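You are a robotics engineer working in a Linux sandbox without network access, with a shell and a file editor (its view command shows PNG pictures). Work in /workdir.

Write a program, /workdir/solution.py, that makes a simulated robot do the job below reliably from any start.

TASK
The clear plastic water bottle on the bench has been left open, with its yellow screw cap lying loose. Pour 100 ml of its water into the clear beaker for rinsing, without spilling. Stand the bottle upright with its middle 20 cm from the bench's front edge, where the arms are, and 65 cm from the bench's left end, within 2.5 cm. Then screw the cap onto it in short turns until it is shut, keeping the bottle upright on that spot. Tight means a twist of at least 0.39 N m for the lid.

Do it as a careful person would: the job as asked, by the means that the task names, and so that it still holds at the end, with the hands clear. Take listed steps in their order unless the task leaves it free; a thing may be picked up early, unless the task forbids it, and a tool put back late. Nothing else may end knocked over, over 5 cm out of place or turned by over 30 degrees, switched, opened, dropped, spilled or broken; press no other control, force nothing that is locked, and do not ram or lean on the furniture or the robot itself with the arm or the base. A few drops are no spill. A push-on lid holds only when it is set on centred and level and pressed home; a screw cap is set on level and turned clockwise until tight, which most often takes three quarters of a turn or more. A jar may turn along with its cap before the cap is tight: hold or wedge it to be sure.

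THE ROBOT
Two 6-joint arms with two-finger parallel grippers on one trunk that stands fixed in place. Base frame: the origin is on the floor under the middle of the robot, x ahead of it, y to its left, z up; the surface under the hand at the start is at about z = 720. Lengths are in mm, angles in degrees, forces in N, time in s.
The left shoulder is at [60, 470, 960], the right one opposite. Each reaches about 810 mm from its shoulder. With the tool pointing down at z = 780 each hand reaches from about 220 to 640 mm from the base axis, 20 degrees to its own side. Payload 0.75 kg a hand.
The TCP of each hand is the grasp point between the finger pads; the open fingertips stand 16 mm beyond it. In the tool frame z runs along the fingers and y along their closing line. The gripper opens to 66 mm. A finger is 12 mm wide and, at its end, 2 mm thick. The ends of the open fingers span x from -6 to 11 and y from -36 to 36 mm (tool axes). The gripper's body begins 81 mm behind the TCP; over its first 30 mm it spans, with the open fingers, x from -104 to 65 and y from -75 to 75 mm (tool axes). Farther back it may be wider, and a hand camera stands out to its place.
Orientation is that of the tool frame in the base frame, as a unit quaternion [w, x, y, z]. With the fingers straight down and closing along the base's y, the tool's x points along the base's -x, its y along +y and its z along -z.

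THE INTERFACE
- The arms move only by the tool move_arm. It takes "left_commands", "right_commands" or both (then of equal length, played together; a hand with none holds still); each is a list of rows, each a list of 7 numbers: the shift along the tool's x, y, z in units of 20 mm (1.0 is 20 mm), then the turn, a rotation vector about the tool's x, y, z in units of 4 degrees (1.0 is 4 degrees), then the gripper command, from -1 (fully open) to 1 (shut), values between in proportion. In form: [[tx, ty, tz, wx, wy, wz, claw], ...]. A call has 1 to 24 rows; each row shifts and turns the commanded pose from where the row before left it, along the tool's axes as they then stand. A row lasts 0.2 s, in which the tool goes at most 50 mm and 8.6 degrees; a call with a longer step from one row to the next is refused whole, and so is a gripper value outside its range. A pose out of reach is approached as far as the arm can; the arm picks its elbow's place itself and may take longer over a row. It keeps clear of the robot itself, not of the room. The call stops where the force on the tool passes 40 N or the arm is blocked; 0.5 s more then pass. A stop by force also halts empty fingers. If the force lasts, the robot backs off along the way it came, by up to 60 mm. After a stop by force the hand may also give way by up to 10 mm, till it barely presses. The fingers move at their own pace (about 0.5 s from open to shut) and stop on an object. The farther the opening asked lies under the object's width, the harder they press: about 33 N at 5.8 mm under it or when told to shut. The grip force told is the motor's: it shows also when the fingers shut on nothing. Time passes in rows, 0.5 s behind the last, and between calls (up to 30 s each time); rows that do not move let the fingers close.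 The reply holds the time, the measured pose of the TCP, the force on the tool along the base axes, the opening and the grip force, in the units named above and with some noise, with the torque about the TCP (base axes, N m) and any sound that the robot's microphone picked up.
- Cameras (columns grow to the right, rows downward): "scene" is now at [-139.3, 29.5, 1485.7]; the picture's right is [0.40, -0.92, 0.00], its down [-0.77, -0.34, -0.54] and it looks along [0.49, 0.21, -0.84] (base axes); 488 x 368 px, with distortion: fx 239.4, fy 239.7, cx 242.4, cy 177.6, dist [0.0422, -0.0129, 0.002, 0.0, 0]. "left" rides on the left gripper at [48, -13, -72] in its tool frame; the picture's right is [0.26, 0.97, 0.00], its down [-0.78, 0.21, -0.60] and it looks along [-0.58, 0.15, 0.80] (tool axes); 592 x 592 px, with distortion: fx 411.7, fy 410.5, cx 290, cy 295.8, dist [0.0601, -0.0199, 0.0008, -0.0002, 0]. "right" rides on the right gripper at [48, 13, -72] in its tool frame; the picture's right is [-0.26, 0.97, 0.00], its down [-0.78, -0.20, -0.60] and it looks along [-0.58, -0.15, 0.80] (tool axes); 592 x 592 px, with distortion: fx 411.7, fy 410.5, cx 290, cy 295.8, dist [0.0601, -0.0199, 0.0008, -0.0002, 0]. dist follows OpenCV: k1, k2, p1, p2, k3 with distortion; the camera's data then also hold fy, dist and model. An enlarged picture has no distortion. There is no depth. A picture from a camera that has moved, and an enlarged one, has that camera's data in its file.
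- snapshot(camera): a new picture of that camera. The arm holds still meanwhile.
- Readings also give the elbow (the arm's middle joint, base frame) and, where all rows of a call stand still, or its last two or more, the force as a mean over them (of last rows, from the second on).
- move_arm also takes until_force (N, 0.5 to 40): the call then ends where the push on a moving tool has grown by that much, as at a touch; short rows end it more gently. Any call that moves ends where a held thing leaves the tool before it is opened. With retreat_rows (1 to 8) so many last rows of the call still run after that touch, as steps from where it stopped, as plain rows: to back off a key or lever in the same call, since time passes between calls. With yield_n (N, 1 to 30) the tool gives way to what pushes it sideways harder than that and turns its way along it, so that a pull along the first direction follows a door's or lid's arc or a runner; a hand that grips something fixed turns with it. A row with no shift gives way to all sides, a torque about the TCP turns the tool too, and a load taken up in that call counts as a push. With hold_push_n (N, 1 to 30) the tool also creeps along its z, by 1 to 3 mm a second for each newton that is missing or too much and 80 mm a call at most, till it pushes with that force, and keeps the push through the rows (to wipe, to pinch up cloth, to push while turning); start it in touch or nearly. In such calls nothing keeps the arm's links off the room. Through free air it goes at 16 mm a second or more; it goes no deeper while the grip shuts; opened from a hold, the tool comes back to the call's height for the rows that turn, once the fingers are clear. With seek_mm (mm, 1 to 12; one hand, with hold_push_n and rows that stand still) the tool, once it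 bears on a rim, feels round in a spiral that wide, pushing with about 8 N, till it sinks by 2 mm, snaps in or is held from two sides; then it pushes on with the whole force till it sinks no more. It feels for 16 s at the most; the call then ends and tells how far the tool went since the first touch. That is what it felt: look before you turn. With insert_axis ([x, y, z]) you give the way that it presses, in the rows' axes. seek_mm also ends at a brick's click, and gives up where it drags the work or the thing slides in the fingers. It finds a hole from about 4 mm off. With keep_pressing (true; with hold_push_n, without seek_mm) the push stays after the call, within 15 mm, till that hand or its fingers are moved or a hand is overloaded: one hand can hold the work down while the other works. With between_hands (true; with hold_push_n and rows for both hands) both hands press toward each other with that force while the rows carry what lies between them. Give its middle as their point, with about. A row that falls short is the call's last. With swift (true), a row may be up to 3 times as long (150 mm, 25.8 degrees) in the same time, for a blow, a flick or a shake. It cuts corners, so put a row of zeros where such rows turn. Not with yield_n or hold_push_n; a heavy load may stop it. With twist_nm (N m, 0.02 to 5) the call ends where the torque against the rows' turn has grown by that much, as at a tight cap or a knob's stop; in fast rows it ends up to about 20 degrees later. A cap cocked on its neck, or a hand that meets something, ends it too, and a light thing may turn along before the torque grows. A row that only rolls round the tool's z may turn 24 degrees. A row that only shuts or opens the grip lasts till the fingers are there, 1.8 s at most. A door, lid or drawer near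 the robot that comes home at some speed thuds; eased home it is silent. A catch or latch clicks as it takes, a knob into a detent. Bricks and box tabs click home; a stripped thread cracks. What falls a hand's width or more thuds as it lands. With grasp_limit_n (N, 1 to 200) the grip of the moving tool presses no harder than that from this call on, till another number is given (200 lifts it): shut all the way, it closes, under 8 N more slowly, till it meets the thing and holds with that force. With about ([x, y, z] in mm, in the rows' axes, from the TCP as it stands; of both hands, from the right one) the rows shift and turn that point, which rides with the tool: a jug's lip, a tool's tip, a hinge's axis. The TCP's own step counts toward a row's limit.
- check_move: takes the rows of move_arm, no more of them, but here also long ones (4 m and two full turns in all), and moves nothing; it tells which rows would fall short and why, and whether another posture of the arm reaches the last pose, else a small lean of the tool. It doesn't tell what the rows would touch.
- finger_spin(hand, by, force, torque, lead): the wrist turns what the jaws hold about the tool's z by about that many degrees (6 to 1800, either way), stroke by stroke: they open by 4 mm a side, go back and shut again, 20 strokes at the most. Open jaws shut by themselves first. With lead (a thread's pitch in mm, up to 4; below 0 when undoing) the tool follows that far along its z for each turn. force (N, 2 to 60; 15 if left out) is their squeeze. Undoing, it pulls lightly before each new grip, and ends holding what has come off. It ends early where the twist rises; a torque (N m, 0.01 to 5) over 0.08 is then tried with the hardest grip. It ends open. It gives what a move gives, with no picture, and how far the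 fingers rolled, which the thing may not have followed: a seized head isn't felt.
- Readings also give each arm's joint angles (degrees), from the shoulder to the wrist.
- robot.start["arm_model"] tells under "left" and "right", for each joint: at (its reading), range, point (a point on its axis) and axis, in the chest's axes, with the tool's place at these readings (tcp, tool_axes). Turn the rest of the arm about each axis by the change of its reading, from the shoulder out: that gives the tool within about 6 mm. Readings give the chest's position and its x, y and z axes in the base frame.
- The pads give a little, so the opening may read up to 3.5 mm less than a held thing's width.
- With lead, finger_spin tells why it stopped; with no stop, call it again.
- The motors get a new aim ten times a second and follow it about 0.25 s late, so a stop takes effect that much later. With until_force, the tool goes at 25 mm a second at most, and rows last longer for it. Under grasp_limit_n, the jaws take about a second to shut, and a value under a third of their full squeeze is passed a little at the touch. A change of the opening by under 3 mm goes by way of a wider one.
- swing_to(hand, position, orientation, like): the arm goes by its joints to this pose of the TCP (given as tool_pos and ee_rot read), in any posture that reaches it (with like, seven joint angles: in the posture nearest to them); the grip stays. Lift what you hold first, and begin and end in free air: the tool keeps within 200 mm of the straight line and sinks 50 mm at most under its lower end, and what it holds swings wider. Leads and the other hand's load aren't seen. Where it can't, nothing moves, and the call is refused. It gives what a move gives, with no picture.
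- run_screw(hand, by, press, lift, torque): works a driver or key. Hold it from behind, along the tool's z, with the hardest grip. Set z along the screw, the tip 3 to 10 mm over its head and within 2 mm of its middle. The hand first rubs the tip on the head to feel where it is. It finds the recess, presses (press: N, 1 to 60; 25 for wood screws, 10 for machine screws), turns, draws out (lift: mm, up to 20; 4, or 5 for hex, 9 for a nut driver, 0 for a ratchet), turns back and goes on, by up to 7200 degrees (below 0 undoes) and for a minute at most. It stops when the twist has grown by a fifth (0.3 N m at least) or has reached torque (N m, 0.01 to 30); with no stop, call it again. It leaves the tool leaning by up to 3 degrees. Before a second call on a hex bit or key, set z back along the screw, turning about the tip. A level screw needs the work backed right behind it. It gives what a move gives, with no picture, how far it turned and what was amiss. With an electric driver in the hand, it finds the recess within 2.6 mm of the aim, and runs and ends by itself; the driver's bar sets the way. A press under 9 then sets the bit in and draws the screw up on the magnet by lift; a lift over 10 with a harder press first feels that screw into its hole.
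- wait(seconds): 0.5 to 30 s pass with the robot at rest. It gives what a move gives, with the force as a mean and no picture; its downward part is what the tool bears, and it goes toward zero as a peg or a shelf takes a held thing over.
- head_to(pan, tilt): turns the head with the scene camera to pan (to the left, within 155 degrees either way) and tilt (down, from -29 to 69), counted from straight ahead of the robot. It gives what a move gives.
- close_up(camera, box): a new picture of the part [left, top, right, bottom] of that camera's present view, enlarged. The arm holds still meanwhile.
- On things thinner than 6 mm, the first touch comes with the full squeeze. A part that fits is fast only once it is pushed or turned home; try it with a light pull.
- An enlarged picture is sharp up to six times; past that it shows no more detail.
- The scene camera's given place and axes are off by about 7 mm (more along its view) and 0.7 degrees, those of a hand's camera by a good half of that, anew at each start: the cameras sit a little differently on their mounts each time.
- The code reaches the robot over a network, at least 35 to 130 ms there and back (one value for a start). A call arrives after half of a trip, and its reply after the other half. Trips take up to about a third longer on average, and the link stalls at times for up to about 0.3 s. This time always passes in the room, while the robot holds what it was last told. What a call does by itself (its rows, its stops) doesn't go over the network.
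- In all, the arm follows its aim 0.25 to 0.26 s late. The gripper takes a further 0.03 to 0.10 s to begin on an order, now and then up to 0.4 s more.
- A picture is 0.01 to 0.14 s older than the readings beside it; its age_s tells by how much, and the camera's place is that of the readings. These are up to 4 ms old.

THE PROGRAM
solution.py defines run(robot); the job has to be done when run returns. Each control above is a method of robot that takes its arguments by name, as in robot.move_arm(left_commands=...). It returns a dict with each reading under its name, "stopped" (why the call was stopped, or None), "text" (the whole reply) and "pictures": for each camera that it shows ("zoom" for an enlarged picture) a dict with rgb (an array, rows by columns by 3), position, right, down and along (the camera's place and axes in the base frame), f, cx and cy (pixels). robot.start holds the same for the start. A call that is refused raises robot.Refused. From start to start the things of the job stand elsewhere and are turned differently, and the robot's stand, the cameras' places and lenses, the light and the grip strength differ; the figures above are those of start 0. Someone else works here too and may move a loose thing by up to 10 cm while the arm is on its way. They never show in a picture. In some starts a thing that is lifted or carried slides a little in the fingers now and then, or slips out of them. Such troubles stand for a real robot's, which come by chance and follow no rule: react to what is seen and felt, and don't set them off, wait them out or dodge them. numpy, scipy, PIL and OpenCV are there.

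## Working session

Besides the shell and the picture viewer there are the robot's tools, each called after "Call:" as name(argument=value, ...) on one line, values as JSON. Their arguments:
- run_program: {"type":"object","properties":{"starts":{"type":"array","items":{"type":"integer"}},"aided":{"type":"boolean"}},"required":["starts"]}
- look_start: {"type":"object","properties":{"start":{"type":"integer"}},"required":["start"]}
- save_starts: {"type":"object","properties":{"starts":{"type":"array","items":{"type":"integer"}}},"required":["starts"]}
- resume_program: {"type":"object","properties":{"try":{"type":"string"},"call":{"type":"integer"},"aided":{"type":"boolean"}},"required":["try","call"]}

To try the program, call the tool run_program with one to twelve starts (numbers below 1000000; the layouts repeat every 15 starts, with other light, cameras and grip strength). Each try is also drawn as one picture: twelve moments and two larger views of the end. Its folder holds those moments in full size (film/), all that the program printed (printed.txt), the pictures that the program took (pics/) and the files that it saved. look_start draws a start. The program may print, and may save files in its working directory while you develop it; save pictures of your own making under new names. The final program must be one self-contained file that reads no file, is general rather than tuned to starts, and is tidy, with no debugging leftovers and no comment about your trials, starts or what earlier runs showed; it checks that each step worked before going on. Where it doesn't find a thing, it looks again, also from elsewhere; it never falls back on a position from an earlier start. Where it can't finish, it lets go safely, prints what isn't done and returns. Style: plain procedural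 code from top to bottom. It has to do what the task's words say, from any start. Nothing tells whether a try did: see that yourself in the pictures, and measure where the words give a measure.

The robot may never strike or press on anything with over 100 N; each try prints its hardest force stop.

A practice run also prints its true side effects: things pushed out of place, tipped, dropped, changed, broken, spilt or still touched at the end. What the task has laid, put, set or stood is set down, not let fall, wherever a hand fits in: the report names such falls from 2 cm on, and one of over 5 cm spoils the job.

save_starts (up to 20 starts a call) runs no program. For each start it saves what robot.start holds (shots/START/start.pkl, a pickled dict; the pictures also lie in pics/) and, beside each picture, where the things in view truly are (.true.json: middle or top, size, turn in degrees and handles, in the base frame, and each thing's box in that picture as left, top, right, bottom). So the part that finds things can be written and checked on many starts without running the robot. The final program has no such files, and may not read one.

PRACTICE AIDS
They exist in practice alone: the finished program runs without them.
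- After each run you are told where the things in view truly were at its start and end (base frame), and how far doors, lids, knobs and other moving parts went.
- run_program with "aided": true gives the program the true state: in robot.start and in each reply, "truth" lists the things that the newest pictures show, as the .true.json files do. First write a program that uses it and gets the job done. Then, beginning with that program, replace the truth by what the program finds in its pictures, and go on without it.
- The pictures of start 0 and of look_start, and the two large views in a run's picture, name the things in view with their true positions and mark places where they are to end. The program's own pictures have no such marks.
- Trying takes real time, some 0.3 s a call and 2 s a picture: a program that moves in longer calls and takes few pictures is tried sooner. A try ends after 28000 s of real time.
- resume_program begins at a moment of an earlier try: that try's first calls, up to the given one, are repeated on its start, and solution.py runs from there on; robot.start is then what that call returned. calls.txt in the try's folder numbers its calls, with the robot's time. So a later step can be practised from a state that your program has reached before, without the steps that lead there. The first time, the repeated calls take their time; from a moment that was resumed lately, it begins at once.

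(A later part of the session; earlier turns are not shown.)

```bash
cd /workdir && cat parts/p1* parts/p2*
```

```text
"""Pour 100 ml from the bottle into the beaker, stand the bottle on its spot and screw its cap on."""
import cv2
import numpy as np
from scipy.optimize import least_squares
from scipy.spatial.transform import Rotation

X, Y, Z = np.eye(3)

# The robot (mm, degrees).
SIDE = {'left': 1.0, 'right': -1.0}
SHOULDER = np.array([60.0, 470.0, 960.0])
UPPER_ARM = np.array([59.55, 0.0, 300.0])
FOREARM, WRIST_TO_TCP = 300.0, 199.8
JOINT_LOW = np.array([-165, -95, 12, -165, -96, -165])
JOINT_HIGH = np.array([165, 62, 168, 165, 117, 165])
TOOL_AXES = np.array([[0.0, 0, 1], [0, 1, 0], [-1, 0, 0]])
STICKING, BEARING_LEAD = np.array([0.1, 0.4, 0.2, 0.1, 0.1, 0.1]), 1.9
PLATFORM_FRONT, PLATFORM_TOP = 185.0, 835.0
LEFT_CAMERA = np.array([48.0, -13.0, -72.0])
OPEN, AJAR, NARROW, SHUT = -1.0, -0.5, 0.2, 1.0

# The things (mm). Heights count from the bench.
BENCH_Z = 720.0
BOTTLE_RADIUS, BOTTLE_HEIGHT, RING_RADIUS, RING_HEIGHT = 32.0, 213.0, 14.5, 199.5
LABEL_BOTTOM, LABEL_LINE = 63.6, 111.3
BEAKER_RADIUS, BEAKER_HEIGHT, BEAKER_FOOT_RADIUS = 34.5, 94.3, 24.0
BEAKER_BORE, BEAKER_FLOOR, MENISCUS = 32.6, 2.3, 1.1
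CAP_RADIUS, CAP_HEIGHT = 16.0, 13.0
# How each thing looks from above: at each height, circles (radius, weight) that are or are not yellow or dark.
CAP_EDGE = [(CAP_RADIUS - 2, 1.0), (CAP_RADIUS + 0.5, -1.0)]
PATTERNS = {
    'bottle': [(RING_HEIGHT, [(RING_RADIUS, 1.0), (3, -0.5), (23, -1.0)])],
    'cap': [(CAP_HEIGHT / 2, [(5, 0.3), (CAP_RADIUS - 2, 0.7), (CAP_RADIUS + 5, -0.3), (CAP_RADIUS + 14, -0.7)])],
    'beaker': [(BEAKER_HEIGHT, [(BEAKER_RADIUS, 0.6), (BEAKER_RADIUS - 5, -0.3), (BEAKER_RADIUS + 5, -0.3)]),
               (1.5, [(BEAKER_FOOT_RADIUS, 0.5), (BEAKER_FOOT_RADIUS - 8, -0.25), (BEAKER_FOOT_RADIUS + 6, -0.25)])],
    'filled beaker': [(BEAKER_HEIGHT, [(BEAKER_RADIUS, 1.0), (BEAKER_RADIUS - 5, -0.5), (BEAKER_RADIUS + 5, -0.5)])],
    'beaker rim': [(BEAKER_HEIGHT, [(BEAKER_RADIUS, 1.0), (BEAKER_RADIUS - 3, -0.5), (BEAKER_RADIUS + 3, -0.5)])],
    'beaker foot': [(1.5, [(BEAKER_FOOT_RADIUS + off, weight) for off, weight in ((-2.8, -0.5), (-1.3, 0.5), (1.3, 0.5), (2.8, -0.5))])],
    'shut bottle': [(BOTTLE_HEIGHT, [(5, 0.3), (CAP_RADIUS - 3, 0.7), (CAP_RADIUS + 14, -1.0)])],
    'lying cap': [(height, CAP_EDGE) for height in (0.5, CAP_HEIGHT - 0.7)],
    'seated cap': [(BOTTLE_HEIGHT + 5.3, CAP_EDGE), (RING_HEIGHT, [(RING_RADIUS - 1, 0.6), (RING_RADIUS + 2.5, -0.6)])]}
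SURE = {'bottle': 0.45, 'shut bottle': 0.6, 'cap': 0.75, 'lying cap': 0.9, 'seated cap': 0.7,
        'beaker': 0.35, 'filled beaker': 0.3, 'beaker rim': 0.3}
# Outlines: a height from the thing's middle, a radius, and an arc that counts from the side that faces the camera.
CAP_OUTLINE = [(-CAP_HEIGHT / 2, 15.7, -70, 70), (6.0, 14.4, 110, 250)]
RING_OUTLINE = [(-1.2, 15.7, -90, 90)]
# The opening on the cap and on the bottle's body.
WIDTHS = {'left': (27.0, 34.0), 'right': (54.0, 63.5)}

# The job.
WANTED_ML = 100.0
FROM_FRONT, FROM_LEFT_END, SPOT_RADIUS = 200.0, 650.0, 25.0
TIGHT_NM, WRIST_FRICTION_NM = 0.39, 0.08

# What is known at present: the last readings, the commanded poses and the calibration.
state = {}


class Trouble(Exception):
    """A step did not work."""


def check(condition, complaint):
    if not condition:
        raise Trouble(complaint)


# ---------------------------------------------------------------- geometry

def rot(vector):
    """Rotation matrix of a rotation vector in degrees."""
    return cv2.Rodrigues(np.radians(np.asarray(vector, float)))[0]


def rotvec(matrix):
    return Rotation.from_matrix(matrix).as_rotvec(degrees=True)


def unit(v):
    return v / np.linalg.norm(v, axis=-1, keepdims=True)


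def heading(yaw):
    return rot(Z * yaw) @ X


def distance(a, b):
    return float(np.linalg.norm(np.subtract(a, b)))


def bearing(v):
    return np.degrees(np.arctan2(v[1], v[0]))


def at(xy, z):
    return np.array([xy[0], xy[1], z], float)


def pointing(yaw, pitch, roll=0.0):
    """Tool orientation with the fingers toward yaw and pitch degrees under the horizon."""
    return rot(Z * yaw) @ rot(Y * pitch) @ rot(X * roll) @ TOOL_AXES


def shoulder(hand):
    return SHOULDER * [1, SIDE[hand], 1]


def forward(hand, q):
    """Tool pose at the six joint angles q."""
    s = SIDE[hand]
    R = rot(-s * q[0] * Z) @ rot(q[1] * Y)
    p = shoulder(hand) + R @ UPPER_ARM
    R = R @ rot((q[2] - 90) * Y)
    p = p + FOREARM * R[:, 0]
    R = R @ rot(-s * q[3] * X) @ rot(q[4] * Y) @ rot(-s * q[5] * X)
    return p + WRIST_TO_TCP * R[:, 0], R @ TOOL_AXES


def inverse(hand, p, R, near):
    """Joint angles for a tool pose, with the wrist bent the same way as in near; out of reach, the arm is stretched."""
    s = SIDE[hand]
    w = p - WRIST_TO_TCP * R[:, 2] - shoulder(hand)
    upper, d = np.linalg.norm(UPPER_ARM), np.linalg.norm(w)
    lift = np.arccos(np.clip((upper ** 2 + d ** 2 - FOREARM ** 2) / (2 * upper * d), -1, 1))
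    bend = np.arccos(np.clip((upper ** 2 + FOREARM ** 2 - d ** 2) / (2 * upper * FOREARM), -1, 1))
    rise = np.degrees(np.arcsin(w[2] / d) + lift)
    drop = 180 - rise - np.degrees(bend)
    q2 = bearing(UPPER_ARM[[0, 2]]) - rise
    W = (rot(Z * bearing(w)) @ rot(Y * drop)).T @ R @ TOOL_AXES.T
    a, b, c = bearing([-W[2, 0], W[1, 0]]), np.degrees(np.arccos(np.clip(W[0, 0], -1, 1))), bearing([W[0, 2], W[0, 1]])
    flip = 0 if near[4] > 0 else 180
    q = np.array([-s * bearing(w), q2, 90 + drop - q2, -s * (a + flip), np.copysign(b, near[4]), -s * (c + flip)])
    return near + (q - near + 180) % 360 - 180


def joint_margin(q):
    return min((q - JOINT_LOW).min(), (JOINT_HIGH - q).min())


# ---------------------------------------------------------------- moving the arms

def call(control, **arguments):
    try:
        state['reading'] = getattr(state['robot'], control)(**arguments)
    except state['robot'].Refused as refusal:
        raise Trouble(f'{control} was refused: {refusal}')
    return state['reading']


def joints(hand):
    return np.delete(np.array(state['reading'][hand + '_joint angles'], float), 2)


def opening(hand):
    return state['reading'][hand + '_gripper_width']


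def read_pose(hand):
    w, x, y, z = state['reading'][hand + '_ee_rot']
    return np.array(state['reading'][hand + '_tool_pos'], float), Rotation.from_quat([x, y, z, w]).as_matrix()


def corrected(hand, q, errors, p, R):
    """Where a frame that rides on the tool truly is, when it reads (p, R) at the joint readings q.

    errors holds the zero errors of the six joints, then the tilt and the shift of the arm's foot.
    """
    p0, R0 = forward(hand, q)
    p1, R1 = forward(hand, q + errors[:6])
    tilt = rot(errors[6:9])
    return shoulder(hand) + errors[9:] + tilt @ (p1 + R1 @ R0.T @ (p - p0) - shoulder(hand)), tilt @ R1 @ R0.T @ R


def tool(hand):
    """The true pose of the tool."""
    return corrected(hand, joints(hand), state['errors'][hand], *read_pose(hand))


def tool_at(hand, q):
    """The true pose of the tool at the joint readings q."""
    return corrected(hand, q, state['errors'][hand], *forward(hand, q))


def motor_angles(hand, p, R, near=None):
    """The joint readings at which the tool truly is at (p, R)."""
    errors = state['errors'][hand]
    back = rot(errors[6:9]).T
    p = shoulder(hand) + back @ (p - shoulder(hand) - errors[9:])
    return inverse(hand, p, back @ R, joints(hand) if near is None else near) - errors[:6]


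def rows_between(hand, start, end, step, turn):
    (p0, R0), (p1, R1) = start, end
    spin = rotvec(R0.T @ R1)
    n = int(np.ceil(max(np.linalg.norm(p1 - p0) / step, np.linalg.norm(spin) / turn, 1e-6)))
    return [[*((R0 @ rot(spin * i / n)).T @ (p1 - p0) / (20 * n)), *(spin / (4 * n)), state['grip'][hand]] for i in range(n)]


def drive(hand, postures, step=30.0, turn=6.0, rest=0, **options):
    """Lead the command in straight lines through the poses of these joint readings; False if the arm stopped."""
    poses = [state['command'][hand]] + [forward(hand, q) for q in postures]
    rows = [row for a, b in zip(poses, poses[1:]) for row in rows_between(hand, a, b, step, turn)]
    rows = np.array(rows + [[0] * 6 + [state['grip'][hand]]] * rest, float)
    for part in np.array_split(rows, -(-len(rows) // 24)):
        if call('move_arm', **{hand + '_commands': part.tolist()}, **options)['stopped']:
            state['command'][hand] = read_pose(hand)
            return False
    state['command'][hand] = poses[-1]
    return True


def commanded(hand):
    """The joint readings of the commanded pose."""
    return inverse(hand, *state['command'][hand], joints(hand))


def move(hand, p, R, **options):
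    """Go straight to (p, R) through free air."""
    check(drive(hand, [motor_angles(hand, p, R)], **options), f'the {hand} arm was stopped on its way')


def turn_joint(hand, number, by, **options):
    check(drive(hand, [commanded(hand) + by * np.eye(6)[number - 1]], **options), f'the {hand} arm was stopped')


def shoulder_lead(hand):
    """By how many degrees the shoulder's command lies below its reading."""
    return commanded(hand)[1] - joints(hand)[1]


def resting_lead(hand):
    """Nod the arm up and down again to feel the lead at which its shoulder, stuck by friction, does not creep."""
    leads = []
    for by in (-4, 4):
        turn_joint(hand, 2, by, step=12, rest=2)
        leads.append(shoulder_lead(hand))
    note('nod', hand, *leads)
    return np.mean(leads)


def ease(hand, lead):
    turn_joint(hand, 2, lead - shoulder_lead(hand))


def settle(hand, p, R, within=1.0, tries=12, weights=(1, 1, 1), moving=1):
    """Work against the friction of the moving joints till the tool is at (p, R) or bears on something."""
    goal, before, gain = motor_angles(hand, p, R), np.full(6, np.inf), np.full(6, 0.8)
    for _ in range(tries):
        here, axes = tool(hand)
        if np.linalg.norm((p - here) * weights) < within and np.linalg.norm(rotvec(R @ axes.T)) < 0.6 + 0.2 * within:
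            break
        now = inverse(hand, *read_pose(hand), goal)
        if goal[1] > now[1] and shoulder_lead(hand) > BEARING_LEAD:
            break
        gain = np.where(np.abs(now - before) < 0.3 * np.abs(goal - now), np.minimum(gain * 1.6, 4), 0.8)
        extra = np.clip((gain - 0.8) * (goal - now), -STICKING, STICKING)
        before = now
        if not drive(hand, [commanded(hand) + (0.8 * (goal - now) + extra) * moving]):
            break
    return p - tool(hand)[0]


def glide(hand, p, R, step=6.0, within=1.0, weights=(1, 1, 1)):
    """Go to (p, R) in short steps that keep to the straight line."""
    start = tool(hand)[0]
    parts = int(np.ceil(np.linalg.norm(p - start) / step))
    for point in np.linspace(start, p, parts + 1)[1:-1]:
        settle(hand, point, R, 2 * within, 3, weights)
    return settle(hand, p, R, within, 12, weights)


def swing(hand, q):
    """Go by the joints to the posture q, in free air."""
    p, R = forward(hand, q)
    call('swing_to', hand=hand, position=p.tolist(), orientation=np.roll(Rotation.from_matrix(R).as_quat(), 1).tolist(),
         like=np.insert(q, 2, 0.0).tolist())
    state['command'][hand] = (p, R)


def set_grip(hand, value):
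    state['grip'][hand] = value
    drive(hand, [], rest=3)


def holds(hand):
    """Whether the left hand is shut on the cap, or the right hand on the bottle."""
    return hand in state['held'] and state['grip'][hand] == SHUT and 10 < opening(hand) < WIDTHS[hand][1]


def grasp(hand):
    """Shut the left hand on the cap, or the right hand on the bottle's body."""
    set_grip(hand, SHUT)
    check(WIDTHS[hand][0] < opening(hand) < WIDTHS[hand][1], f'the {hand} hand has missed its grip')


# ---------------------------------------------------------------- cameras

def view_of(camera, picture):
    """A picture with its lens and the pose that the camera has by the calibration."""
    place = np.array(picture['position'], float)
    if camera in SIDE:
        p, R = read_pose(camera)
        place = p + R @ (LEFT_CAMERA * [1, SIDE[camera], 1])
    view = dict(camera=camera, rgb=np.ascontiguousarray(picture['rgb']), dist=np.array(picture.get('dist', np.zeros(5)), float),
                K=np.array([[picture['f'], 0, picture['cx']], [0, picture.get('fy', picture['f']), picture['cy']], [0, 0, 1]]),
                read=(place, Rotation.from_matrix(np.array([picture[k] for k in ('right', 'down', 'along')]).T).as_matrix()),
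                q=joints(camera) if camera in SIDE else None)
    view['p'], view['R'] = camera_pose(view, state['errors'].get(camera), state['mounts'][camera])
    return view


def camera_pose(view, errors, mount):
    p, R = view['read']
    p, R = p + R @ mount[3:], R @ rot(mount[:3])
    return (p, R) if view['q'] is None else corrected(view['camera'], view['q'], errors, p, R)


def snapshot(camera):
    """A picture taken at rest, with fresh readings to go with it."""
    call('wait', seconds=0.5)
    return view_of(camera, state['robot'].snapshot(camera=camera)['pictures'][camera])


def look_at(camera, point, radius, wide):
    """An enlarged picture of what lies within radius of the point; wide is a picture from the camera's present place."""
    height, width = wide['rgb'].shape[:2]
    half = wide['K'][0, 0] * radius / ((np.asarray(point) - wide['p']) @ wide['R'][:, 2])
    half = np.clip(half, width / 12, width / 2) * np.array([1, height / width])
    centre = np.clip(project(wide, point), half, [width, height] - half)
    box = [int(round(v)) for v in (*(centre - half), *(centre + half))]
    return view_of(camera, state['robot'].close_up(camera=camera, box=box)['pictures']['zoom'])


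def in_hand(view):
    """A hand camera's view with its pose in that tool's frame."""
    p, R = tool(view['camera'])
    return dict(view, p=R.T @ (view['p'] - p), R=R.T @ view['R'])


def project(view, points):
    """Pixels of points (any shape by 3) in the base frame."""
    local = (np.asarray(points, float) - view['p']) @ view['R']
    depth = np.maximum(local[..., 2], 1e-3)
    x, y = np.clip(local[..., 0] / depth, -1.6, 1.6), np.clip(local[..., 1] / depth, -1.6, 1.6)
    k1, k2, p1, p2 = view['dist'][:4]
    r2 = x * x + y * y
    radial = 1 + k1 * r2 + k2 * r2 * r2
    u, v = x * radial + 2 * p1 * x * y + p2 * (r2 + 2 * x * x), y * radial + p1 * (r2 + 2 * y * y) + 2 * p2 * x * y
    return np.stack([u, v], axis=-1) * np.diag(view['K'])[:2] + view['K'][:2, 2]


def sight_lines(view, pixels):
    """Directions of pixels in the camera's own axes."""
    flat = cv2.undistortPoints(np.array(pixels, float).reshape(-1, 1, 2), view['K'], view['dist'])[:, 0]
    return np.c_[flat, np.ones(len(flat))]


# ---------------------------------------------------------------- calibration

def landmarks(view):
    """SIFT features, leaving out the black parts of the robot."""
    grey = cv2.cvtColor(view['rgb'], cv2.COLOR_RGB2GRAY)
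    black = cv2.morphologyEx((grey < 0.4 * np.percentile(grey, 80)).astype(np.uint8), cv2.MORPH_OPEN, np.ones((21, 21)))
    sift = cv2.SIFT_create(nfeatures=1200, contrastThreshold=0.012, enable_precise_upscale=True)
    points, traits = sift.detectAndCompute(grey, 1 - cv2.dilate(black, np.ones((9, 9))))
    return sight_lines(view, [k.pt for k in points]), np.sqrt(traits / traits.sum(axis=1, keepdims=True))


def matched_lines(views):
    """For all pairs of views, the sight lines that meet: first view, second view, first line, second line."""
    found = [landmarks(view) for view in views]
    pairs = []
    for i, (lines_i, traits_i) in enumerate(found):
        for j, (lines_j, traits_j) in enumerate(found[:i]):
            if np.linalg.norm(views[i]['p'] - views[j]['p']) < 20:
                continue
            likeness = traits_i @ traits_j.T
            second, first = np.sqrt(np.abs(1 - np.partition(likeness, -2, axis=1)[:, -2:])).T
            clear = first < 0.75 * second
            a, b = lines_i[clear], lines_j[likeness.argmax(axis=1)[clear]]
            moved = np.linalg.norm(a - b, axis=1) > 0.01
            a, b = a[moved], b[moved]
            agree = cv2.findEssentialMat(a[:, :2], b[:, :2], np.eye(3), cv2.RANSAC, 0.999, 0.0025)[1] if len(a) >= 12 else None
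            if agree is not None and agree.sum() >= 12:
                pairs += [(i, j, u, v) for u, v, ok in zip(a, b, agree.ravel()) if ok]
    return [np.array(column) for column in zip(*pairs)]


def fit_calibration(views):
    """Find the joints' zero errors and the cameras' mounts with which the sight lines meet."""
    first, second, lines_a, lines_b = matched_lines(views)
    arm, mount = [1.0, 0.4, 0.4, 4, 2, 3, 0.3, 0.3, 0.1, 4, 4, 3], [0.3] * 3 + [4.0] * 3
    spread = np.array(arm + arm + mount + mount + [0.6] * 3 + [6.0] * 3)

    def unpack(x):
        x = x * spread
        return dict(zip(SIDE, x[:24].reshape(2, 12))), dict(zip((*SIDE, 'scene'), x[24:].reshape(3, 6)))

    def misses(x):
        errors, mounts = unpack(x)
        poses = [camera_pose(view, errors.get(view['camera']), mounts[view['camera']]) for view in views]
        p, R = np.array([pose[0] for pose in poses]), np.array([pose[1] for pose in poses])
        a, b = np.einsum('nij,nj->ni', R[first], lines_a), np.einsum('nij,nj->ni', R[second], lines_b)
        across_a, across_b = np.cross(p[first] - p[second], a), np.cross(p[first] - p[second], b)
        return 600 * (across_a * b).sum(axis=1) / np.sqrt((across_a ** 2 + across_b ** 2).sum(axis=1))

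    x = np.zeros(len(spread))
    for scale in (30, 10, 3, 1.5, 0.8, 0.6, 0.6, 0.6):
        weight = 0.5 * scale / (scale ** 2 + misses(x) ** 2)
        x = least_squares(lambda x: np.r_[misses(x) * weight, x], x, max_nfev=3).x
    state['errors'], state['mounts'] = unpack(x)
    for view in views:
        view['p'], view['R'] = camera_pose(view, state['errors'].get(view['camera']), state['mounts'][view['camera']])
    check(len(first) > 500 and np.median(np.abs(misses(x))) < 1, 'the cameras could not be calibrated')
```

```bash
cd /workdir && cat parts/p3* parts/p4* parts/p5*
```

```text
# ---------------------------------------------------------------- finding things

def balanced(view):
    """The picture with its colour cast and exposure taken out: what is plain grey and well lit is about 1."""
    if 'balanced' not in view:
        rgb = view['rgb'].astype(np.float32)
        grey = rgb.mean(axis=2)
        plain = (np.ptp(rgb, axis=2) < 0.25 * grey) & (grey > 45) & (grey < 240)
        white = np.percentile(rgb[plain], 70, axis=0) if plain.mean() > 0.03 else np.full(3, 160.0)
        view['balanced'] = rgb / white.astype(np.float32)
    return view['balanced']


def yellowness(view):
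    red, green, blue = cv2.split(cv2.GaussianBlur(balanced(view), (0, 0), 0.6))
    return np.clip((np.minimum(red, 1.3 * green) - blue - 2 * np.maximum(green - red, 0)) / (red + 0.2), 0, 1)


def greenness(view):
    red, green, blue = cv2.split(cv2.GaussianBlur(balanced(view), (0, 0), 0.8))
    return np.clip((green - np.maximum(red, blue)) / (green + 0.05) / 0.2, 0, 1)


def dark_lines(view, width):
    """How much darker than their surroundings the features are that are less than width pixels wide."""
    grey = cv2.GaussianBlur(balanced(view).mean(axis=2), (0, 0), 0.6)
    size = 2 * int(width / 2) + 3
    around = cv2.morphologyEx(grey, cv2.MORPH_CLOSE, cv2.getStructuringElement(cv2.MORPH_ELLIPSE, (size, size)))
    return 1 - grey / np.maximum(around, 0.25) - np.maximum(0.25 - around, 0) * 4


def sample(view, image, points, outside=0.0):
    """The image's values at a grid of points (rows by columns by 3)."""
    return cv2.remap(image, project(view, points).astype(np.float32), None, cv2.INTER_LINEAR, borderValue=(outside,) * 3)


def level_grid(centre, half, step, z):
    """Points of a level square; x grows along the rows and y along the columns."""
    ticks = np.arange(-round(half / step), round(half / step) + 1) * step
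    return np.stack(np.broadcast_arrays(centre[0] + ticks[:, None], centre[1] + ticks[None, :], z), axis=-1)


def circle_kernel(radius, step):
    ticks = np.arange(-int(radius / step) - 3, int(radius / step) + 4)
    kernel = np.exp(-0.5 * (np.hypot(ticks[:, None], ticks[None, :]) - radius / step) ** 2)
    return kernel / kernel.sum()


def pattern_scores(view, thing, centre, half, step, lift=0.0):
    """How well the circles of a thing fit the picture, for each place of a level square."""
    if 'beaker' in thing:
        image = np.clip(dark_lines(view, 6 * view['K'][0, 0] / distance(at(centre, BENCH_Z + 50), view['p'])) / 0.3, 0, 1)
    else:
        image = np.clip((yellowness(view) - 0.08) / 0.25, 0, 1)
    border = round(45 / step)
    scores = 0
    for height, circles in PATTERNS[thing]:
        top = sample(view, image, level_grid(centre, (round(half / step) + border) * step, step, BENCH_Z + height + lift))
        for radius, weight in circles:
            scores = scores + weight * cv2.filter2D(top, -1, circle_kernel(radius, step))[border:-border, border:-border]
    return scores


def locate(views, thing, centre, half, step, lift=0.0):
    """The place (x, y) where a thing fits the pictures best, and the score there."""
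    scores = sum(np.maximum(pattern_scores(view, thing, centre, half, step, lift), 0) for view in views)
    best = np.unravel_index(np.argmax(scores), scores.shape)
    return level_grid(centre, half, step, 0)[best][:2], float(scores[best])


def edge_steps(view, origin, yaw, offsets, length):
    """How much of a line on the bench is a sharp step in brightness, for lines shifted from the origin toward yaw."""
    along = np.arange(-length / 2, length / 2, 2.0)
    points = at(origin, BENCH_Z) + offsets[:, None, None] * heading(yaw) + along[None, :, None] * heading(yaw + 90)
    grey = np.log(sample(view, balanced(view).mean(axis=2), points, outside=np.nan) + 0.1)
    grey = cv2.blur(grey, (5, 1))
    near = np.abs(np.roll(grey, 3, axis=0) - np.roll(grey, -3, axis=0))
    far = np.abs(np.roll(grey, 8, axis=0) - np.roll(grey, -8, axis=0))
    steps = np.nan_to_num(np.clip((2 * near - far) / 0.2, 0, 1)).mean(axis=1)
    steps[:8] = steps[-8:] = 0
    return steps


def bench_edge(views, origin, yaw, reach, length):
    """The first long edge that all views agree on, from the origin toward yaw: its outward normal and distance."""
    offsets, yaws = np.arange(0.0, reach), yaw + np.arange(-6, 6.1, 0.25)
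    steps = np.array([np.min([cv2.dilate(edge_steps(view, origin, a, offsets, length), np.ones((3, 1)))[:, 0]
                              for view in views], axis=0) for a in yaws])
    found = np.flatnonzero(steps.max(axis=0) > 0.45)
    if len(found) == 0:
        return None
    window = cv2.GaussianBlur(steps, (0, 0), 1.5)[:, found[0]:found[0] + 10]
    turn, offset = np.unravel_index(np.argmax(window), window.shape)
    normal = heading(yaws[turn])[:2]
    return normal, normal @ origin + offsets[found[0] + offset]


def water_level(view, beaker):
    """The height of calm water in the beaker, from the edge of its bluish surface, and how clear that edge is."""
    red, _, blue = cv2.split(cv2.GaussianBlur(view['rgb'].astype(np.float32), (0, 0), 1.0))
    tint = np.log((blue + 5) / (red + 5))
    heights = np.arange(BEAKER_FLOOR, 70, 0.1)
    centres, outward = at(beaker, BENCH_Z) + heights[:, None, None] * Z, np.array([heading(a) for a in range(0, 360, 2)])
    inside, outside = (sample(view, tint, centres + radius * outward) for radius in (BEAKER_BORE - 0.6, BEAKER_BORE + 1.0))
    edge = cv2.GaussianBlur(np.clip((inside - outside) / 0.06, -1, 1).mean(axis=1)[:, None], (0, 0), 3)[:, 0]
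    return heights[np.argmax(edge)], edge.max()


def arc(view, image, centres, ups, radius, first, last):
    """The image's values along an arc round each centre; the angles count from the side that faces the camera."""
    sides = unit(np.cross(ups, view['p'] - centres))[:, None]
    fronts, angles = np.cross(sides, ups[:, None]), np.radians(np.linspace(first, last, 25))[:, None]
    return sample(view, image, centres[:, None] + radius * (np.cos(angles) * fronts + np.sin(angles) * sides), outside=np.nan)


def bottle_scores(view, blur, rings, ups):
    """How well the green edges of the label and the yellow ring fit the picture, for bottles with these rings and axes."""
    green, yellow = (cv2.GaussianBlur(image, (0, 0), blur) for image in (greenness(view), np.clip((yellowness(view) - 0.05) / 0.15, 0, 1)))

    def label(height):
        return arc(view, green, rings + (height - RING_HEIGHT) * ups, ups, BOTTLE_RADIUS, -55, 55)

    line = label(LABEL_LINE) - (label(LABEL_LINE - 2.5) + label(LABEL_LINE + 2.5)) / 2
    edge = label(LABEL_BOTTOM + 0.7) - label(LABEL_BOTTOM - 0.7)
    ring = arc(view, yellow, rings, ups, RING_RADIUS, -173, 173) - arc(view, yellow, rings, ups, RING_RADIUS + 5, -173, 173)
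    return (np.nan_to_num(line) + 0.5 * np.nan_to_num(edge) + np.nan_to_num(ring)).mean(axis=1)


def fit_bottle(view, pose, freedoms):
    """Fit the bottle's pose (ring, up) to the picture; each freedom is the largest shift and turn about the origin that is tried."""
    ticks = np.stack(np.meshgrid(*[np.linspace(-1, 1, 17)] * len(freedoms)), axis=-1).reshape(-1, len(freedoms))
    for share, blur in ((1, 5), (0.25, 2), (0.08, 1)):
        changes = share * ticks @ freedoms
        turns = Rotation.from_rotvec(changes[:, 3:], degrees=True)
        rings, ups = turns.apply(pose[0]) + changes[:, :3], turns.apply(pose[1])
        scores = bottle_scores(view, blur, rings, ups)
        pose = rings[np.argmax(scores)], ups[np.argmax(scores)]
    return pose, scores.max()


def fit_outline(view, outline, pose, freedoms):
    """Fit a yellow thing's pose (middle, up) to its edges, by these of the three shifts and three turns; gives the share that fits."""
    red, green, blue = cv2.split(cv2.GaussianBlur(balanced(view), (0, 0), 0.7))
    yellow = np.minimum(red, 1.3 * green) - blue
    heights, radii, angles = np.array([(height, radius, angle) for height, radius, first, last in outline
                                       for angle in np.radians(np.linspace(first, last, 31))]).T[:, :, None]

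    def moved(amounts):
        change = amounts @ np.eye(6)[freedoms]
        return pose[0] + change[:3], rot(change[3:]) @ pose[1]

    def misses(amounts):
        middle, up = moved(amounts)
        centres = middle + heights * up - view['p']
        return np.linalg.norm(edges * (centres @ up / (edges @ up))[:, None] - centres, axis=1) - radii[:, 0]

    for reach in (7, 3, 1.5, 0.8):
        side = unit(np.cross(pose[1], view['p'] - pose[0]))
        spokes = np.cos(angles) * np.cross(side, pose[1]) + np.sin(angles) * side
        points = (pose[0] + heights * pose[1])[:, None] + (radii + np.arange(-reach, reach, 0.05))[:, :, None] * spokes[:, None]
        profile = sample(view, yellow, points, outside=np.nan)
        falls = np.nan_to_num(profile[:, :-10] - profile[:, 10:])
        edges = points[np.arange(len(points)), falls.argmax(axis=1) + 5] - view['p']
        fit = least_squares(misses, np.zeros(len(freedoms)), loss='cauchy', f_scale=0.15 * reach)
        pose = moved(fit.x)
    return pose, np.mean((np.abs(fit.fun) < 0.4) & (falls.max(axis=1) > 0.04))


# ---------------------------------------------------------------- choosing poses

HAND_POINTS = np.array([(x, y, z) for x in np.linspace(-104, 65, 7) for y in np.linspace(-75, 75, 7) for z in (-81, -111)]
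                       + [(x, y, -50) for x in (30, 65) for y in (-30, 0, 30)]
                       + [(x, y, z) for x in (-45, 0, 45) for y in (-45, 0, 45) for z in (-160, -200, -235)]
                       + [(2, s * (38 - z / 4), z) for s in (-1, 1) for z in (16, -10, -35, -60)], float)
# The right hand takes the bottle from the side, and the left hand the cap from above.
POSTURE = {'right': np.array([45.0, 30, 100, 0, -50, 0]), 'left': np.array([50.0, 30, 70, 0, 60, 0])}
GRIP_HEIGHT, STAND_OFF, FAR_SLIDE = 105.0, 75.0, 22.0
HIGH_Z, CARRY_Z, POUR_Z, POUR_PITCH = 1030.0, 1000.0, 864.0, 15.0
ASIDE, ASIDE_YAW = (430.0, -260.0), 40.0
CAP_PITCH, CAP_IN_HAND = 70, np.array([2.0, 0.0, 12.0])


def clearance(p, R):
    """The least gap between a hand at (p, R) and the robot's platform or the beaker."""
    points = p + HAND_POINTS @ R.T
    platform = points[:, [0, 2]] - [PLATFORM_FRONT, PLATFORM_TOP]
    beaker = np.c_[np.linalg.norm(points[:, :2] - state['beaker'], axis=1) - BEAKER_RADIUS - 5, points[:, 2] - BENCH_Z - BEAKER_HEIGHT]
    return np.linalg.norm(np.maximum(np.r_[platform, beaker], 0), axis=1).min()


def fitness(hand, poses):
    """At least 0 where these poses, one after the other, are in reach and clear; 1 where there is ample room."""
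    worst, q = 1.0, POSTURE[hand]
    for p, R in poses:
        q = motor_angles(hand, p, R, q)
        worst = min(worst, joint_margin(q) / 15, (abs(q[4]) - 6) / 20, (clearance(p, R) - 8) / 30)
    return worst


def best_yaw(hand, poses_at, liked, reach):
    """The fitness and the yaw, within reach of the liked one, at which the poses suit the arm best."""
    options = [(fitness(hand, poses_at(liked + turn)), turn) for turn in range(-reach, reach + 1, 5)]
    fit, turn = max(options, key=lambda option: option[0] - abs(option[1]) / 300)
    return fit, liked + turn


def side_grip_poses(place, yaw, pitch):
    """Poses on the way to a bottle at this place: high before it, before it, round it, and lifting it."""
    R, grip = pointing(yaw, pitch), at(place, BENCH_Z + GRIP_HEIGHT)
    before = grip - STAND_OFF * heading(yaw)
    return [(at(before, HIGH_Z), R), (before, R), (grip, R), (at(grip, CARRY_Z), R)]


def best_side_grip(place, pitch):
    return best_yaw('right', lambda yaw: side_grip_poses(place, yaw, pitch), 55, 65)


def held_mark(hand):
    """Where the mark of the thing in the hand is: the bottle's neck ring or the cap's middle."""
    p, R = tool(hand)
    return p + R @ state['held'][hand][0]


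def held_pose(hand, point, R):
    """The pose, as near to R as may be, in which the thing in the hand is upright and its mark is at the point."""
    mark, up = state['held'][hand]
    R = rot(np.degrees(np.cross(R @ up, Z))) @ R
    return point - R @ mark, R


def bottle_pose(place, lift, yaw):
    """The right hand's pose with the bottle upright, lift above this place."""
    return held_pose('right', at(place, BENCH_Z + RING_HEIGHT + lift), pointing(yaw, state['pitch']))


def cap_grip():
    """How the cap is to sit in the left hand: its middle and its axis. For a far spot the hand leans, to keep the elbow bent."""
    for pitch in range(CAP_PITCH, 57, -2):
        R = pointing(outward(state['spot']), pitch)
        if motor_angles('left', at(state['spot'], BENCH_Z + BOTTLE_HEIGHT) - R @ CAP_IN_HAND, R, POSTURE['left'])[2] > 58:
            break
    return CAP_IN_HAND + (CAP_PITCH - pitch) / 8 * Z, R.T @ Z


def cap_pose(centre, yaw):
    """The left hand's pose with the cap level and its middle at centre."""
    return held_pose('left', centre, pointing(yaw, CAP_PITCH))


def pour_pose(yaw, roll):
    """The right hand's pose with the bottle rolled to its left; once it lies level, its lip is over the beaker."""
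    ring, up = state['held']['right']
    lip = pointing(yaw, POUR_PITCH, -96) @ (ring + (BOTTLE_HEIGHT - RING_HEIGHT + 8) * up)
    return at(state['beaker'] - lip[:2], np.interp(roll, [0, 65], [CARRY_Z, POUR_Z])), pointing(yaw, POUR_PITCH, -roll)


def best_pour():
    return best_yaw('right', lambda yaw: [pour_pose(yaw, roll) for roll in (0, 35, 65, 98)], 25, 60)


def outward(place):
    """The yaw from the left shoulder to this place."""
    return bearing(place - shoulder('left')[:2])


def watch_pose(point, azimuth, away, elevation):
    """The left hand's pose with its camera so far away from the point, toward azimuth, and looking at it."""
    R = pointing(azimuth + 180, elevation + (10 if holds('left') else 30))
    return point + away * pointing(azimuth, -elevation)[:, 2] - R @ LEFT_CAMERA, R


# ---------------------------------------------------------------- looking round

PARKED = np.array([-6.0, -24, 112, 0, 82, 0])
SURVEY = np.array([[26, -4, 100, 0, 77, -14], [31, 22, 62, -7, 89, -51], [45, 14, 88, -35, 75, -31], [66, 39, 46, -33, 105, -1],
                   [63, 38, 45, -11, 89, 39], [46, 31, 61, 9, 67, 49], [46, 33, 49, -8, 97, 13], [28, 29, 66, 36, 72, 15],
                   [34, 2, 104, 20, 52, 27]], float)
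LOOK_BACK = np.array([39.0, 14, 81, 0, 85, -114])
WORK_AREA = np.array([450.0, 0.0, 760.0])


def travel(hand, q):
    """Go to the posture q with all joints turning evenly."""
    start = commanded(hand)
    parts = int(np.abs(q - start).max() / 15) + 1
    check(drive(hand, np.linspace(start, q, parts + 1)[1:], step=45, turn=8), f'the {hand} arm was stopped on its way')


def bench_lift(overview, views):
    """How much higher than BENCH_Z the bench lies, going by the heights at which the views agree on bottle and beaker."""
    lifts, scores = np.arange(-6.0, 7.0), 0
    for thing in ('bottle', 'beaker'):
        place = locate([overview], thing, WORK_AREA, 330, 1.5)[0]
        showing = [view for view in views if np.abs(project(view, at(place, 800)) - view['K'][:2, 2]).max() < 250]
        scores = scores + np.array([locate([overview, *showing], thing, place, 9, 0.7, lift)[1] for lift in lifts])
    return np.average(lifts, weights=np.maximum(scores - 0.96 * scores.max(), 0))


def survey():
    """Calibrate arms and cameras on pictures from all round, and find the bottle's spot from the bench's edges."""
    call('head_to', pan=0, tilt=48)
    for hand in SIDE:
        travel(hand, PARKED)
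    wide = state['wide'] = snapshot('scene')
    overview, left_end = look_at('scene', WORK_AREA, 380, wide), look_at('scene', [400, 660, 720], 250, wide)
    far = [look_at('scene', [620, y, 760], 230, wide) for y in (200, -220)]
    round_about, back = [], []
    for hand in SIDE:
        for q in SURVEY:
            travel(hand, q)
            round_about.append(snapshot(hand))
        travel(hand, LOOK_BACK)
        back.append(snapshot(hand))
        travel(hand, PARKED)
    fit_calibration([wide, overview, left_end, *far, *round_about, *back])
    front, end = bench_edge(back, (330, 0), 180, 230, 300), bench_edge([left_end], (400, 480), 90, 350, 240)
    check(front and end, 'the edges of the bench were not found')
    state['spot'] = np.linalg.solve([front[0], end[0]], [front[1] - FROM_FRONT, end[1] - FROM_LEFT_END])
    lift = bench_lift(overview, round_about)
    note('survey', state['spot'], lift)
    for hand in SIDE:
        state['errors'][hand][-1] -= lift
    keep('survey')


def find(thing):
    """Where a thing is now: seen from the head, else from several places of the left hand."""
    place = locate([look_at('scene', WORK_AREA, 380, state['wide'])], thing, WORK_AREA, 330, 1.5)[0]
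    place, score = locate([look_at('scene', at(place, BENCH_Z + PATTERNS[thing][0][0]), 150, state['wide'])], thing, place, 9, 1.0)
    note('find', thing, place, score)
    if score < SURE[thing]:
        for q in (PARKED, *SURVEY[[0, 1, 6, 7, 8]]):
            travel('left', q)
            place, score = locate([snapshot('left')], thing, WORK_AREA, 330, 1.5)
            note('find again', thing, place, score)
            if score >= SURE[thing]:
                break
        travel('left', PARKED)
    check(score >= SURE[thing], f'the {thing} was not found')
    return place


def confirm(view, thing, place, leeway):
    """The exact place of a thing that should be within leeway of this one."""
    found, score = locate([view], thing, place, leeway + 6, 0.3)
    note('confirm', thing, found - place, score)
    check(score > 0.7 * SURE[thing] and distance(found, place) < leeway, f'the {thing} is no longer where it was')
    return found
```

```bash
cd /workdir && sed -n 1,330p parts/p6*
```

```text
# ---------------------------------------------------------------- the bottle

def bottle_name():
    return 'shut bottle' if state['cap on'] else 'bottle'


def beaker_name():
    return 'filled beaker' if state['ml'] else 'beaker'


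def watch(point, azimuth, away, elevation):
    """Bring the left camera to look at a point from about this azimuth."""
    fit, azimuth = best_yaw('left', lambda a: [watch_pose(point, a, away, elevation)], azimuth, 50)
    note('watch', fit, azimuth)
    p, R = watch_pose(point, azimuth, away, elevation)
    travel('left', motor_angles('left', at(p, max(p[2], 980)), R, POSTURE['left']))
    move('left', p, R)


def standing_ring(place):
    """The neck ring of the bottle that stands near this place, as the right camera sees it."""
    (ring, _), score = fit_bottle(snapshot('right'), (at(place, BENCH_Z + RING_HEIGHT), Z), np.diag([25, 25, 3, 0, 0, 0])[:3])
    note('standing', ring - at(place, BENCH_Z + RING_HEIGHT), score)
    check(score > 0.8, 'the bottle is no longer where it was')
    return ring


def grip_bottle(place, yaw):
    """Bring the open right hand round the standing bottle, shut it and note how the bottle sits in it."""
    glide('right', *side_grip_poses(place, yaw, state['pitch'])[2], within=1.2, weights=(1, 1, 0.3))
    state['held'].pop('right', None)
    grasp('right')
    ease('right', -0.7)
    ring, (p, R) = standing_ring(place), tool('right')
    state['stand'], state['gripped'], state['held']['right'] = ring[:2], R.T @ (ring - p), (R.T @ (ring - p), R.T @ Z)
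    note('bottle in hand', *state['held']['right'], opening('right'), state['reading']['right_gripper_force'])


def follow_bottle():
    """Note how the bottle sits in the right hand now."""
    check(holds('right'), 'the bottle slipped out of the hand')
    view, (ring, up) = in_hand(snapshot('right')), state['held']['right']
    fits = []
    for by in (0, 35, 65):
        fits.append(fit_bottle(view, (ring - by * up, up), np.diag([24, 0, 12, 0, 10, 0])[[0, 2, 4]]))
        if fits[-1][1] > 1:
            break
    bottle, score = max(fits, key=lambda fit: fit[1])
    note('follow', bottle[0] - ring, np.degrees(np.cross(up, bottle[1])[1]), score, opening('right'))
    check(score > 0.5, 'the bottle does not show in the hand')
    state['held']['right'] = bottle


def slide():
    """How far the bottle has slid through the fingers."""
    return distance(state['held']['right'][0], state['gripped'])


def bottle_tilt():
    return np.degrees(np.arccos(np.clip((tool('right')[1] @ state['held']['right'][1])[2], -1, 1)))


def bottle_stands():
    return bottle_tilt() < 10 and held_mark('right')[2] < BENCH_Z + RING_HEIGHT + 10


def close_in(place, yaw):
    """From before the bottle, move the right hand in while its camera looks at it, and grip it."""
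    for back, within, leeway in ((STAND_OFF, 3, 35), (55, 2, 10), (30, 0.8, 10)):
        p, R = at(place, BENCH_Z + GRIP_HEIGHT) - back * heading(yaw), pointing(yaw, state['pitch'])
        move('right', p, R, step=15)
        settle('right', p, R, within, weights=(1, 1, 0.3))
        place, expected = standing_ring(place)[:2], place
        check(distance(place, expected) < leeway, 'the bottle is no longer where it was')
    grip_bottle(place, yaw)


def back_off():
    """Draw the open right hand straight back from the bottle."""
    p, R = tool('right')
    back = p - heading(bearing(R[:, 2])) * max(STAND_OFF - distance(p[:2], state['stand']), 0)
    glide('right', (p + back) / 2, R, within=1.5, weights=(1, 1, 0.3))
    move('right', back, R, step=10)


def take_bottle():
    place = state['stand'] = find(bottle_name())
    state['pitch'] = max((0, 10, 20), key=lambda pitch: min(best_side_grip(spot, pitch)[0] for spot in (place, state['spot'])) - abs(pitch - 10) / 30)
    fit, yaw = best_side_grip(place, state['pitch'])
    note('side grip', fit, yaw, state['pitch'])
    check(fit > 0, 'the bottle is out of reach')
    (high, R), (before, _) = side_grip_poses(place, yaw, state['pitch'])[:2]
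    swing('right', motor_angles('right', at(ASIDE, HIGH_Z), pointing(ASIDE_YAW, state['pitch']), POSTURE['right']))
    watch(at(place, BENCH_Z + RING_HEIGHT), yaw + 70, 420, 32)
    move('right', high, R)
    for z in (965, 915, 870):
        move('right', at(before, z), R)
        place = confirm(snapshot('left'), bottle_name(), place, 12)
    travel('left', PARKED)
    close_in(place, yaw)
    tell('gripped')


def lift_bottle():
    """Bring the held bottle upright and to the height at which it clears the beaker."""
    p, R = tool('right')
    yaw = bearing(R[:, 2])
    if bottle_tilt() > 65:
        move('right', at(p, POUR_Z + 10), pointing(yaw, POUR_PITCH, -60), step=10, turn=3)
    move('right', at(p, CARRY_Z + slide()), pointing(yaw, state['pitch']), step=10, turn=4)
    follow_bottle()
    if slide() > FAR_SLIDE:
        move('right', at(p, CARRY_Z + slide()), pointing(yaw, state['pitch']), step=10)


def hold_bottle():
    """See to it that the right hand has the bottle in the air, with a good grip."""
    if not holds('right'):
        take_bottle()
    lift_bottle()
    for _ in range(3):
        if slide() > FAR_SLIDE:
            stand_bottle(state['stand'])
            lift_bottle()
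    check(slide() <= FAR_SLIDE, 'the bottle keeps sliding in the hand')


def carry_aside():
    move('right', at(ASIDE, CARRY_Z + slide()), pointing(ASIDE_YAW, state['pitch']), step=20, turn=4)
    follow_bottle()


def set_down(place, yaw):
    """From a little above the bench, lower the bottle till it stands, and open the hand."""
    settle('right', *bottle_pose(place, 15, yaw), within=2)
    follow_bottle()
    for lift in (12, 9, 6, 3, 0, -2, -4):
        settle('right', *bottle_pose(place, lift, yaw), 1, 2)
    tell('down')
    set_grip('right', OPEN)
    state['stand'] = place


def stand_bottle(place):
    """Set the bottle down, let it find its own stand and hold it again."""
    fit, yaw = best_side_grip(place, state['pitch'])
    note('stand', fit, yaw)
    check(fit > 0 and distance(place, state['beaker']) > BOTTLE_RADIUS + BEAKER_RADIUS + 3, 'the beaker is in the way of the bottle')
    p, R = bottle_pose(place, 0, yaw)
    move('right', at(p, CARRY_Z + slide()), R, step=20, turn=4)
    for _ in range(3):
        follow_bottle()
        move('right', *bottle_pose(place, 28, yaw), step=15)
        set_down(place, yaw)
        if slide() > FAR_SLIDE:
            back_off()
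            close_in(place, yaw)
        else:
            grip_bottle(standing_ring(place)[:2], yaw)
        tell('stood')
        if distance(state['stand'], place) < 7:
            return
    raise Trouble('the bottle does not come to stand on its place')


# ---------------------------------------------------------------- making room

def room_on_spot():
    return distance(state['beaker'], state['spot']) > BOTTLE_RADIUS + BEAKER_RADIUS + 12 and best_side_grip(state['spot'], state['pitch'])[0] > 0.1


def carry_beaker(to):
    """Pinch the beaker's wall with the left hand and set it down on another place."""
    yaw = outward(state['beaker'])

    def pose(place, lift):
        return at(place, BENCH_Z + BEAKER_HEIGHT - 10 + lift) + (BEAKER_BORE + 1) * heading(yaw + 90), pointing(yaw, CAP_PITCH)

    state['grip']['left'] = NARROW
    travel('left', motor_angles('left', *pose(state['beaker'], 150), POSTURE['left']))
    move('left', *pose(state['beaker'], 60), step=20)
    place = confirm(snapshot('left'), beaker_name(), state['beaker'], 12)
    glide('left', *pose(place, 0), step=10, within=2)
    set_grip('left', SHUT)
    tell('pinched')
    glide('left', *pose(place, 20), within=3)
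    glide('left', *pose(to, 20), step=10, within=3)
    tell('carried')
    glide('left', *pose(to, 0), step=4, within=2)
    set_grip('left', NARROW)
    tell('released')
    move('left', *pose(to, 60), step=10)
    withdraw_left()
    state['beaker'] = find(beaker_name())
    check(distance(state['beaker'], to) < 12, 'the beaker did not come along')


def shift_beaker(suits):
    """Move the beaker no farther than it takes for suits() to hold, and keep it clear of the cap."""
    place, cap = state['beaker'], find('cap')
    for shift in (by * heading(yaw)[:2] for by in range(10, 140, 10) for yaw in range(0, 360, 30)):
        state['beaker'] = place + shift
        fits = distance(place + shift, cap) > 80 and suits()
        state['beaker'] = place
        if fits:
            return carry_beaker(place + shift + 4 * unit(shift))
    raise Trouble('there is no better place for the beaker')


# ---------------------------------------------------------------- pouring

# A dip yields this much for each degree more, and this share of what the dip before it gave.
ML_PER_DEGREE, CARRY_OVER, TIP_BACK = 10.0, 0.43, 7.0


def gauge(wide, centre):
    """Note the ml in the beaker once the water is calm, and make sure that the beaker is still in its place."""
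    for _ in range(4):
        view = look_at('left', at(centre, BENCH_Z + 55), 80, wide)
        confirm(view, 'beaker rim', centre, 8)
        height, clearness = water_level(view, centre)
        note('level', height, clearness)
        if clearness > 0.35 or (clearness < 0.15 and not state['ml']):
            break
        call('wait', seconds=3)
    if clearness > 0.25:
        state['ml'] = np.pi * BEAKER_BORE ** 2 * max(height - BEAKER_FLOOR - MENISCUS, 0) / 1000
    check(clearness > 0.25 or not state['ml'], 'the water in the beaker does not show clearly')


def aim_bottle(yaw, roll):
    """Bring the lip to its place over the beaker; gives where the ring sits in the hand."""
    lead = resting_lead('right')
    settle('right', *pour_pose(yaw, roll), within=2.5)
    ease('right', lead)
    return state['held']['right'][0]


def pour():
    """Tip the bottle over the beaker a little farther each time, and read the level in between."""
    state['beaker'] = find(beaker_name())
    hold_bottle()
    keep('taken')
    if best_pour()[0] < 0:
        state['beaker from'] = state['beaker']
        carry_aside()
        shift_beaker(lambda: best_pour()[0] > 0.2 and room_on_spot())
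    fit, yaw = best_pour()
    note('pour yaw', fit, yaw)
    check(fit > 0, 'the beaker is out of reach')
    move('right', *pour_pose(yaw, 0), step=20, turn=4)
    watch(at(state['beaker'], BENCH_Z + 30), yaw + 100, 240, 40)
    wide = snapshot('left')
    state['beaker'] = confirm(wide, beaker_name(), state['beaker'], 15)
    view = look_at('left', at(state['beaker'], BENCH_Z + 55), 80, wide)
    rim, foot = (locate([view], part, state['beaker'], 4, 0.15)[0] for part in ('beaker rim', 'beaker foot'))
    centre = rim if state['ml'] else 0.8 * foot + 0.2 * rim
    note('rim, foot', rim, foot, state['beaker'])
    follow_bottle()
    roll, gave = 68.0, 0.0
    move('right', *pour_pose(yaw, roll), step=10, turn=3)
    aimed = aim_bottle(yaw, roll)
    keep('tilted', yaw=yaw, wide=wide, rim=rim, foot=foot)
    gauge(wide, centre)
    while state['ml'] < WANTED_ML - 2:
        follow_bottle()
        check(slide() <= FAR_SLIDE, 'the bottle has slid far in the hand')
        if distance(state['held']['right'][0], aimed) > 5:
            roll, gave = roll - 3, 0.0
            aimed = aim_bottle(yaw, roll)
        before, missing = state['ml'], WANTED_ML - state['ml']
        ahead = np.clip((min(missing, 4 + 0.55 * missing) - CARRY_OVER * gave) / ML_PER_DEGREE, -0.6, 2.7)
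        turn_joint('right', 6, -ahead - TIP_BACK, turn=1.5, rest=8)
        tilt, roll = bottle_tilt(), roll + ahead
        turn_joint('right', 6, TIP_BACK, turn=2, rest=18)
        gauge(wide, centre)
        gave = state['ml'] - before
        note('dip', ahead, roll, tilt, state['ml'], tool('right')[0] - pour_pose(yaw, roll)[0])
        check(tilt < 106, 'no more water comes')
    tell('poured')
    look_at('left', at(state['beaker'], BENCH_Z + 35), 50, wide)
    lift_bottle()
    withdraw_left()
    keep('poured')


# ---------------------------------------------------------------- the cap

LYING_Z, RIM_Z, SEATED_Z = BENCH_Z + CAP_HEIGHT / 2, BENCH_Z + BOTTLE_HEIGHT + CAP_HEIGHT / 2, BENCH_Z + BOTTLE_HEIGHT
STROKE, LEAST_TURN = 36.0, 120.0
SINK, STALLS = 0.3, 7


def follow_cap(view):
    """Note how the cap sits in the left hand now."""
    check(holds('left'), 'the cap slipped out of the hand')
    centre, up = state['held']['left']
    fits = [fit_outline(in_hand(view), CAP_OUTLINE, (centre + by * up, up), [0, 1, 2, 4]) for by in (0, -6, 4)]
    cap, share = max(fits, key=lambda fit: fit[1])
    note('cap in hand', *cap, share, opening('left'), state['reading']['left_gripper_force'])
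    check(share > 0.6, 'the cap does not show in the hand')
    state['held']['left'] = cap


def reach_for_cap(thing, place, z, yaw, within):
    """Bring the open left hand down round the cap, whose middle is at the height z; gives its exact place."""
    state['grip']['left'] = AJAR
    travel('left', motor_angles('left', *cap_pose(at(place, max(z + 64, 900)), yaw), POSTURE['left']))
    for above in (64, 24):
        move('left', *cap_pose(at(place, z + above), yaw), step=20)
        settle('left', *cap_pose(at(place, z + above), yaw), within=2)
        place = confirm(snapshot('left'), thing, place, 12)
    note('glide', glide('left', *cap_pose(at(place, z), yaw), 4, within))
    return place


def take_cap():
    place = find('cap')
    state['held']['left'] = cap_grip()
    fit, yaw = best_yaw('left', lambda yaw: [cap_pose(at(place, z), yaw) for z in (LYING_Z, 850)], outward(place), 120)
    note('cap grip', fit, yaw)
    check(fit > 0, 'the cap is out of reach')
    place = reach_for_cap('lying cap', place, LYING_Z + 0.7, yaw, 1.0)
    state['cap from'] = place, yaw
    grasp('left')
    tell('cap gripped')
    move('left', *cap_pose(at(place, 850), yaw), step=10)
    follow_cap(snapshot('left'))
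    move('left', *cap_pose(at(state['spot'] + [-40, 180], 975), outward(state['spot']) + STROKE / 2), step=20)
```

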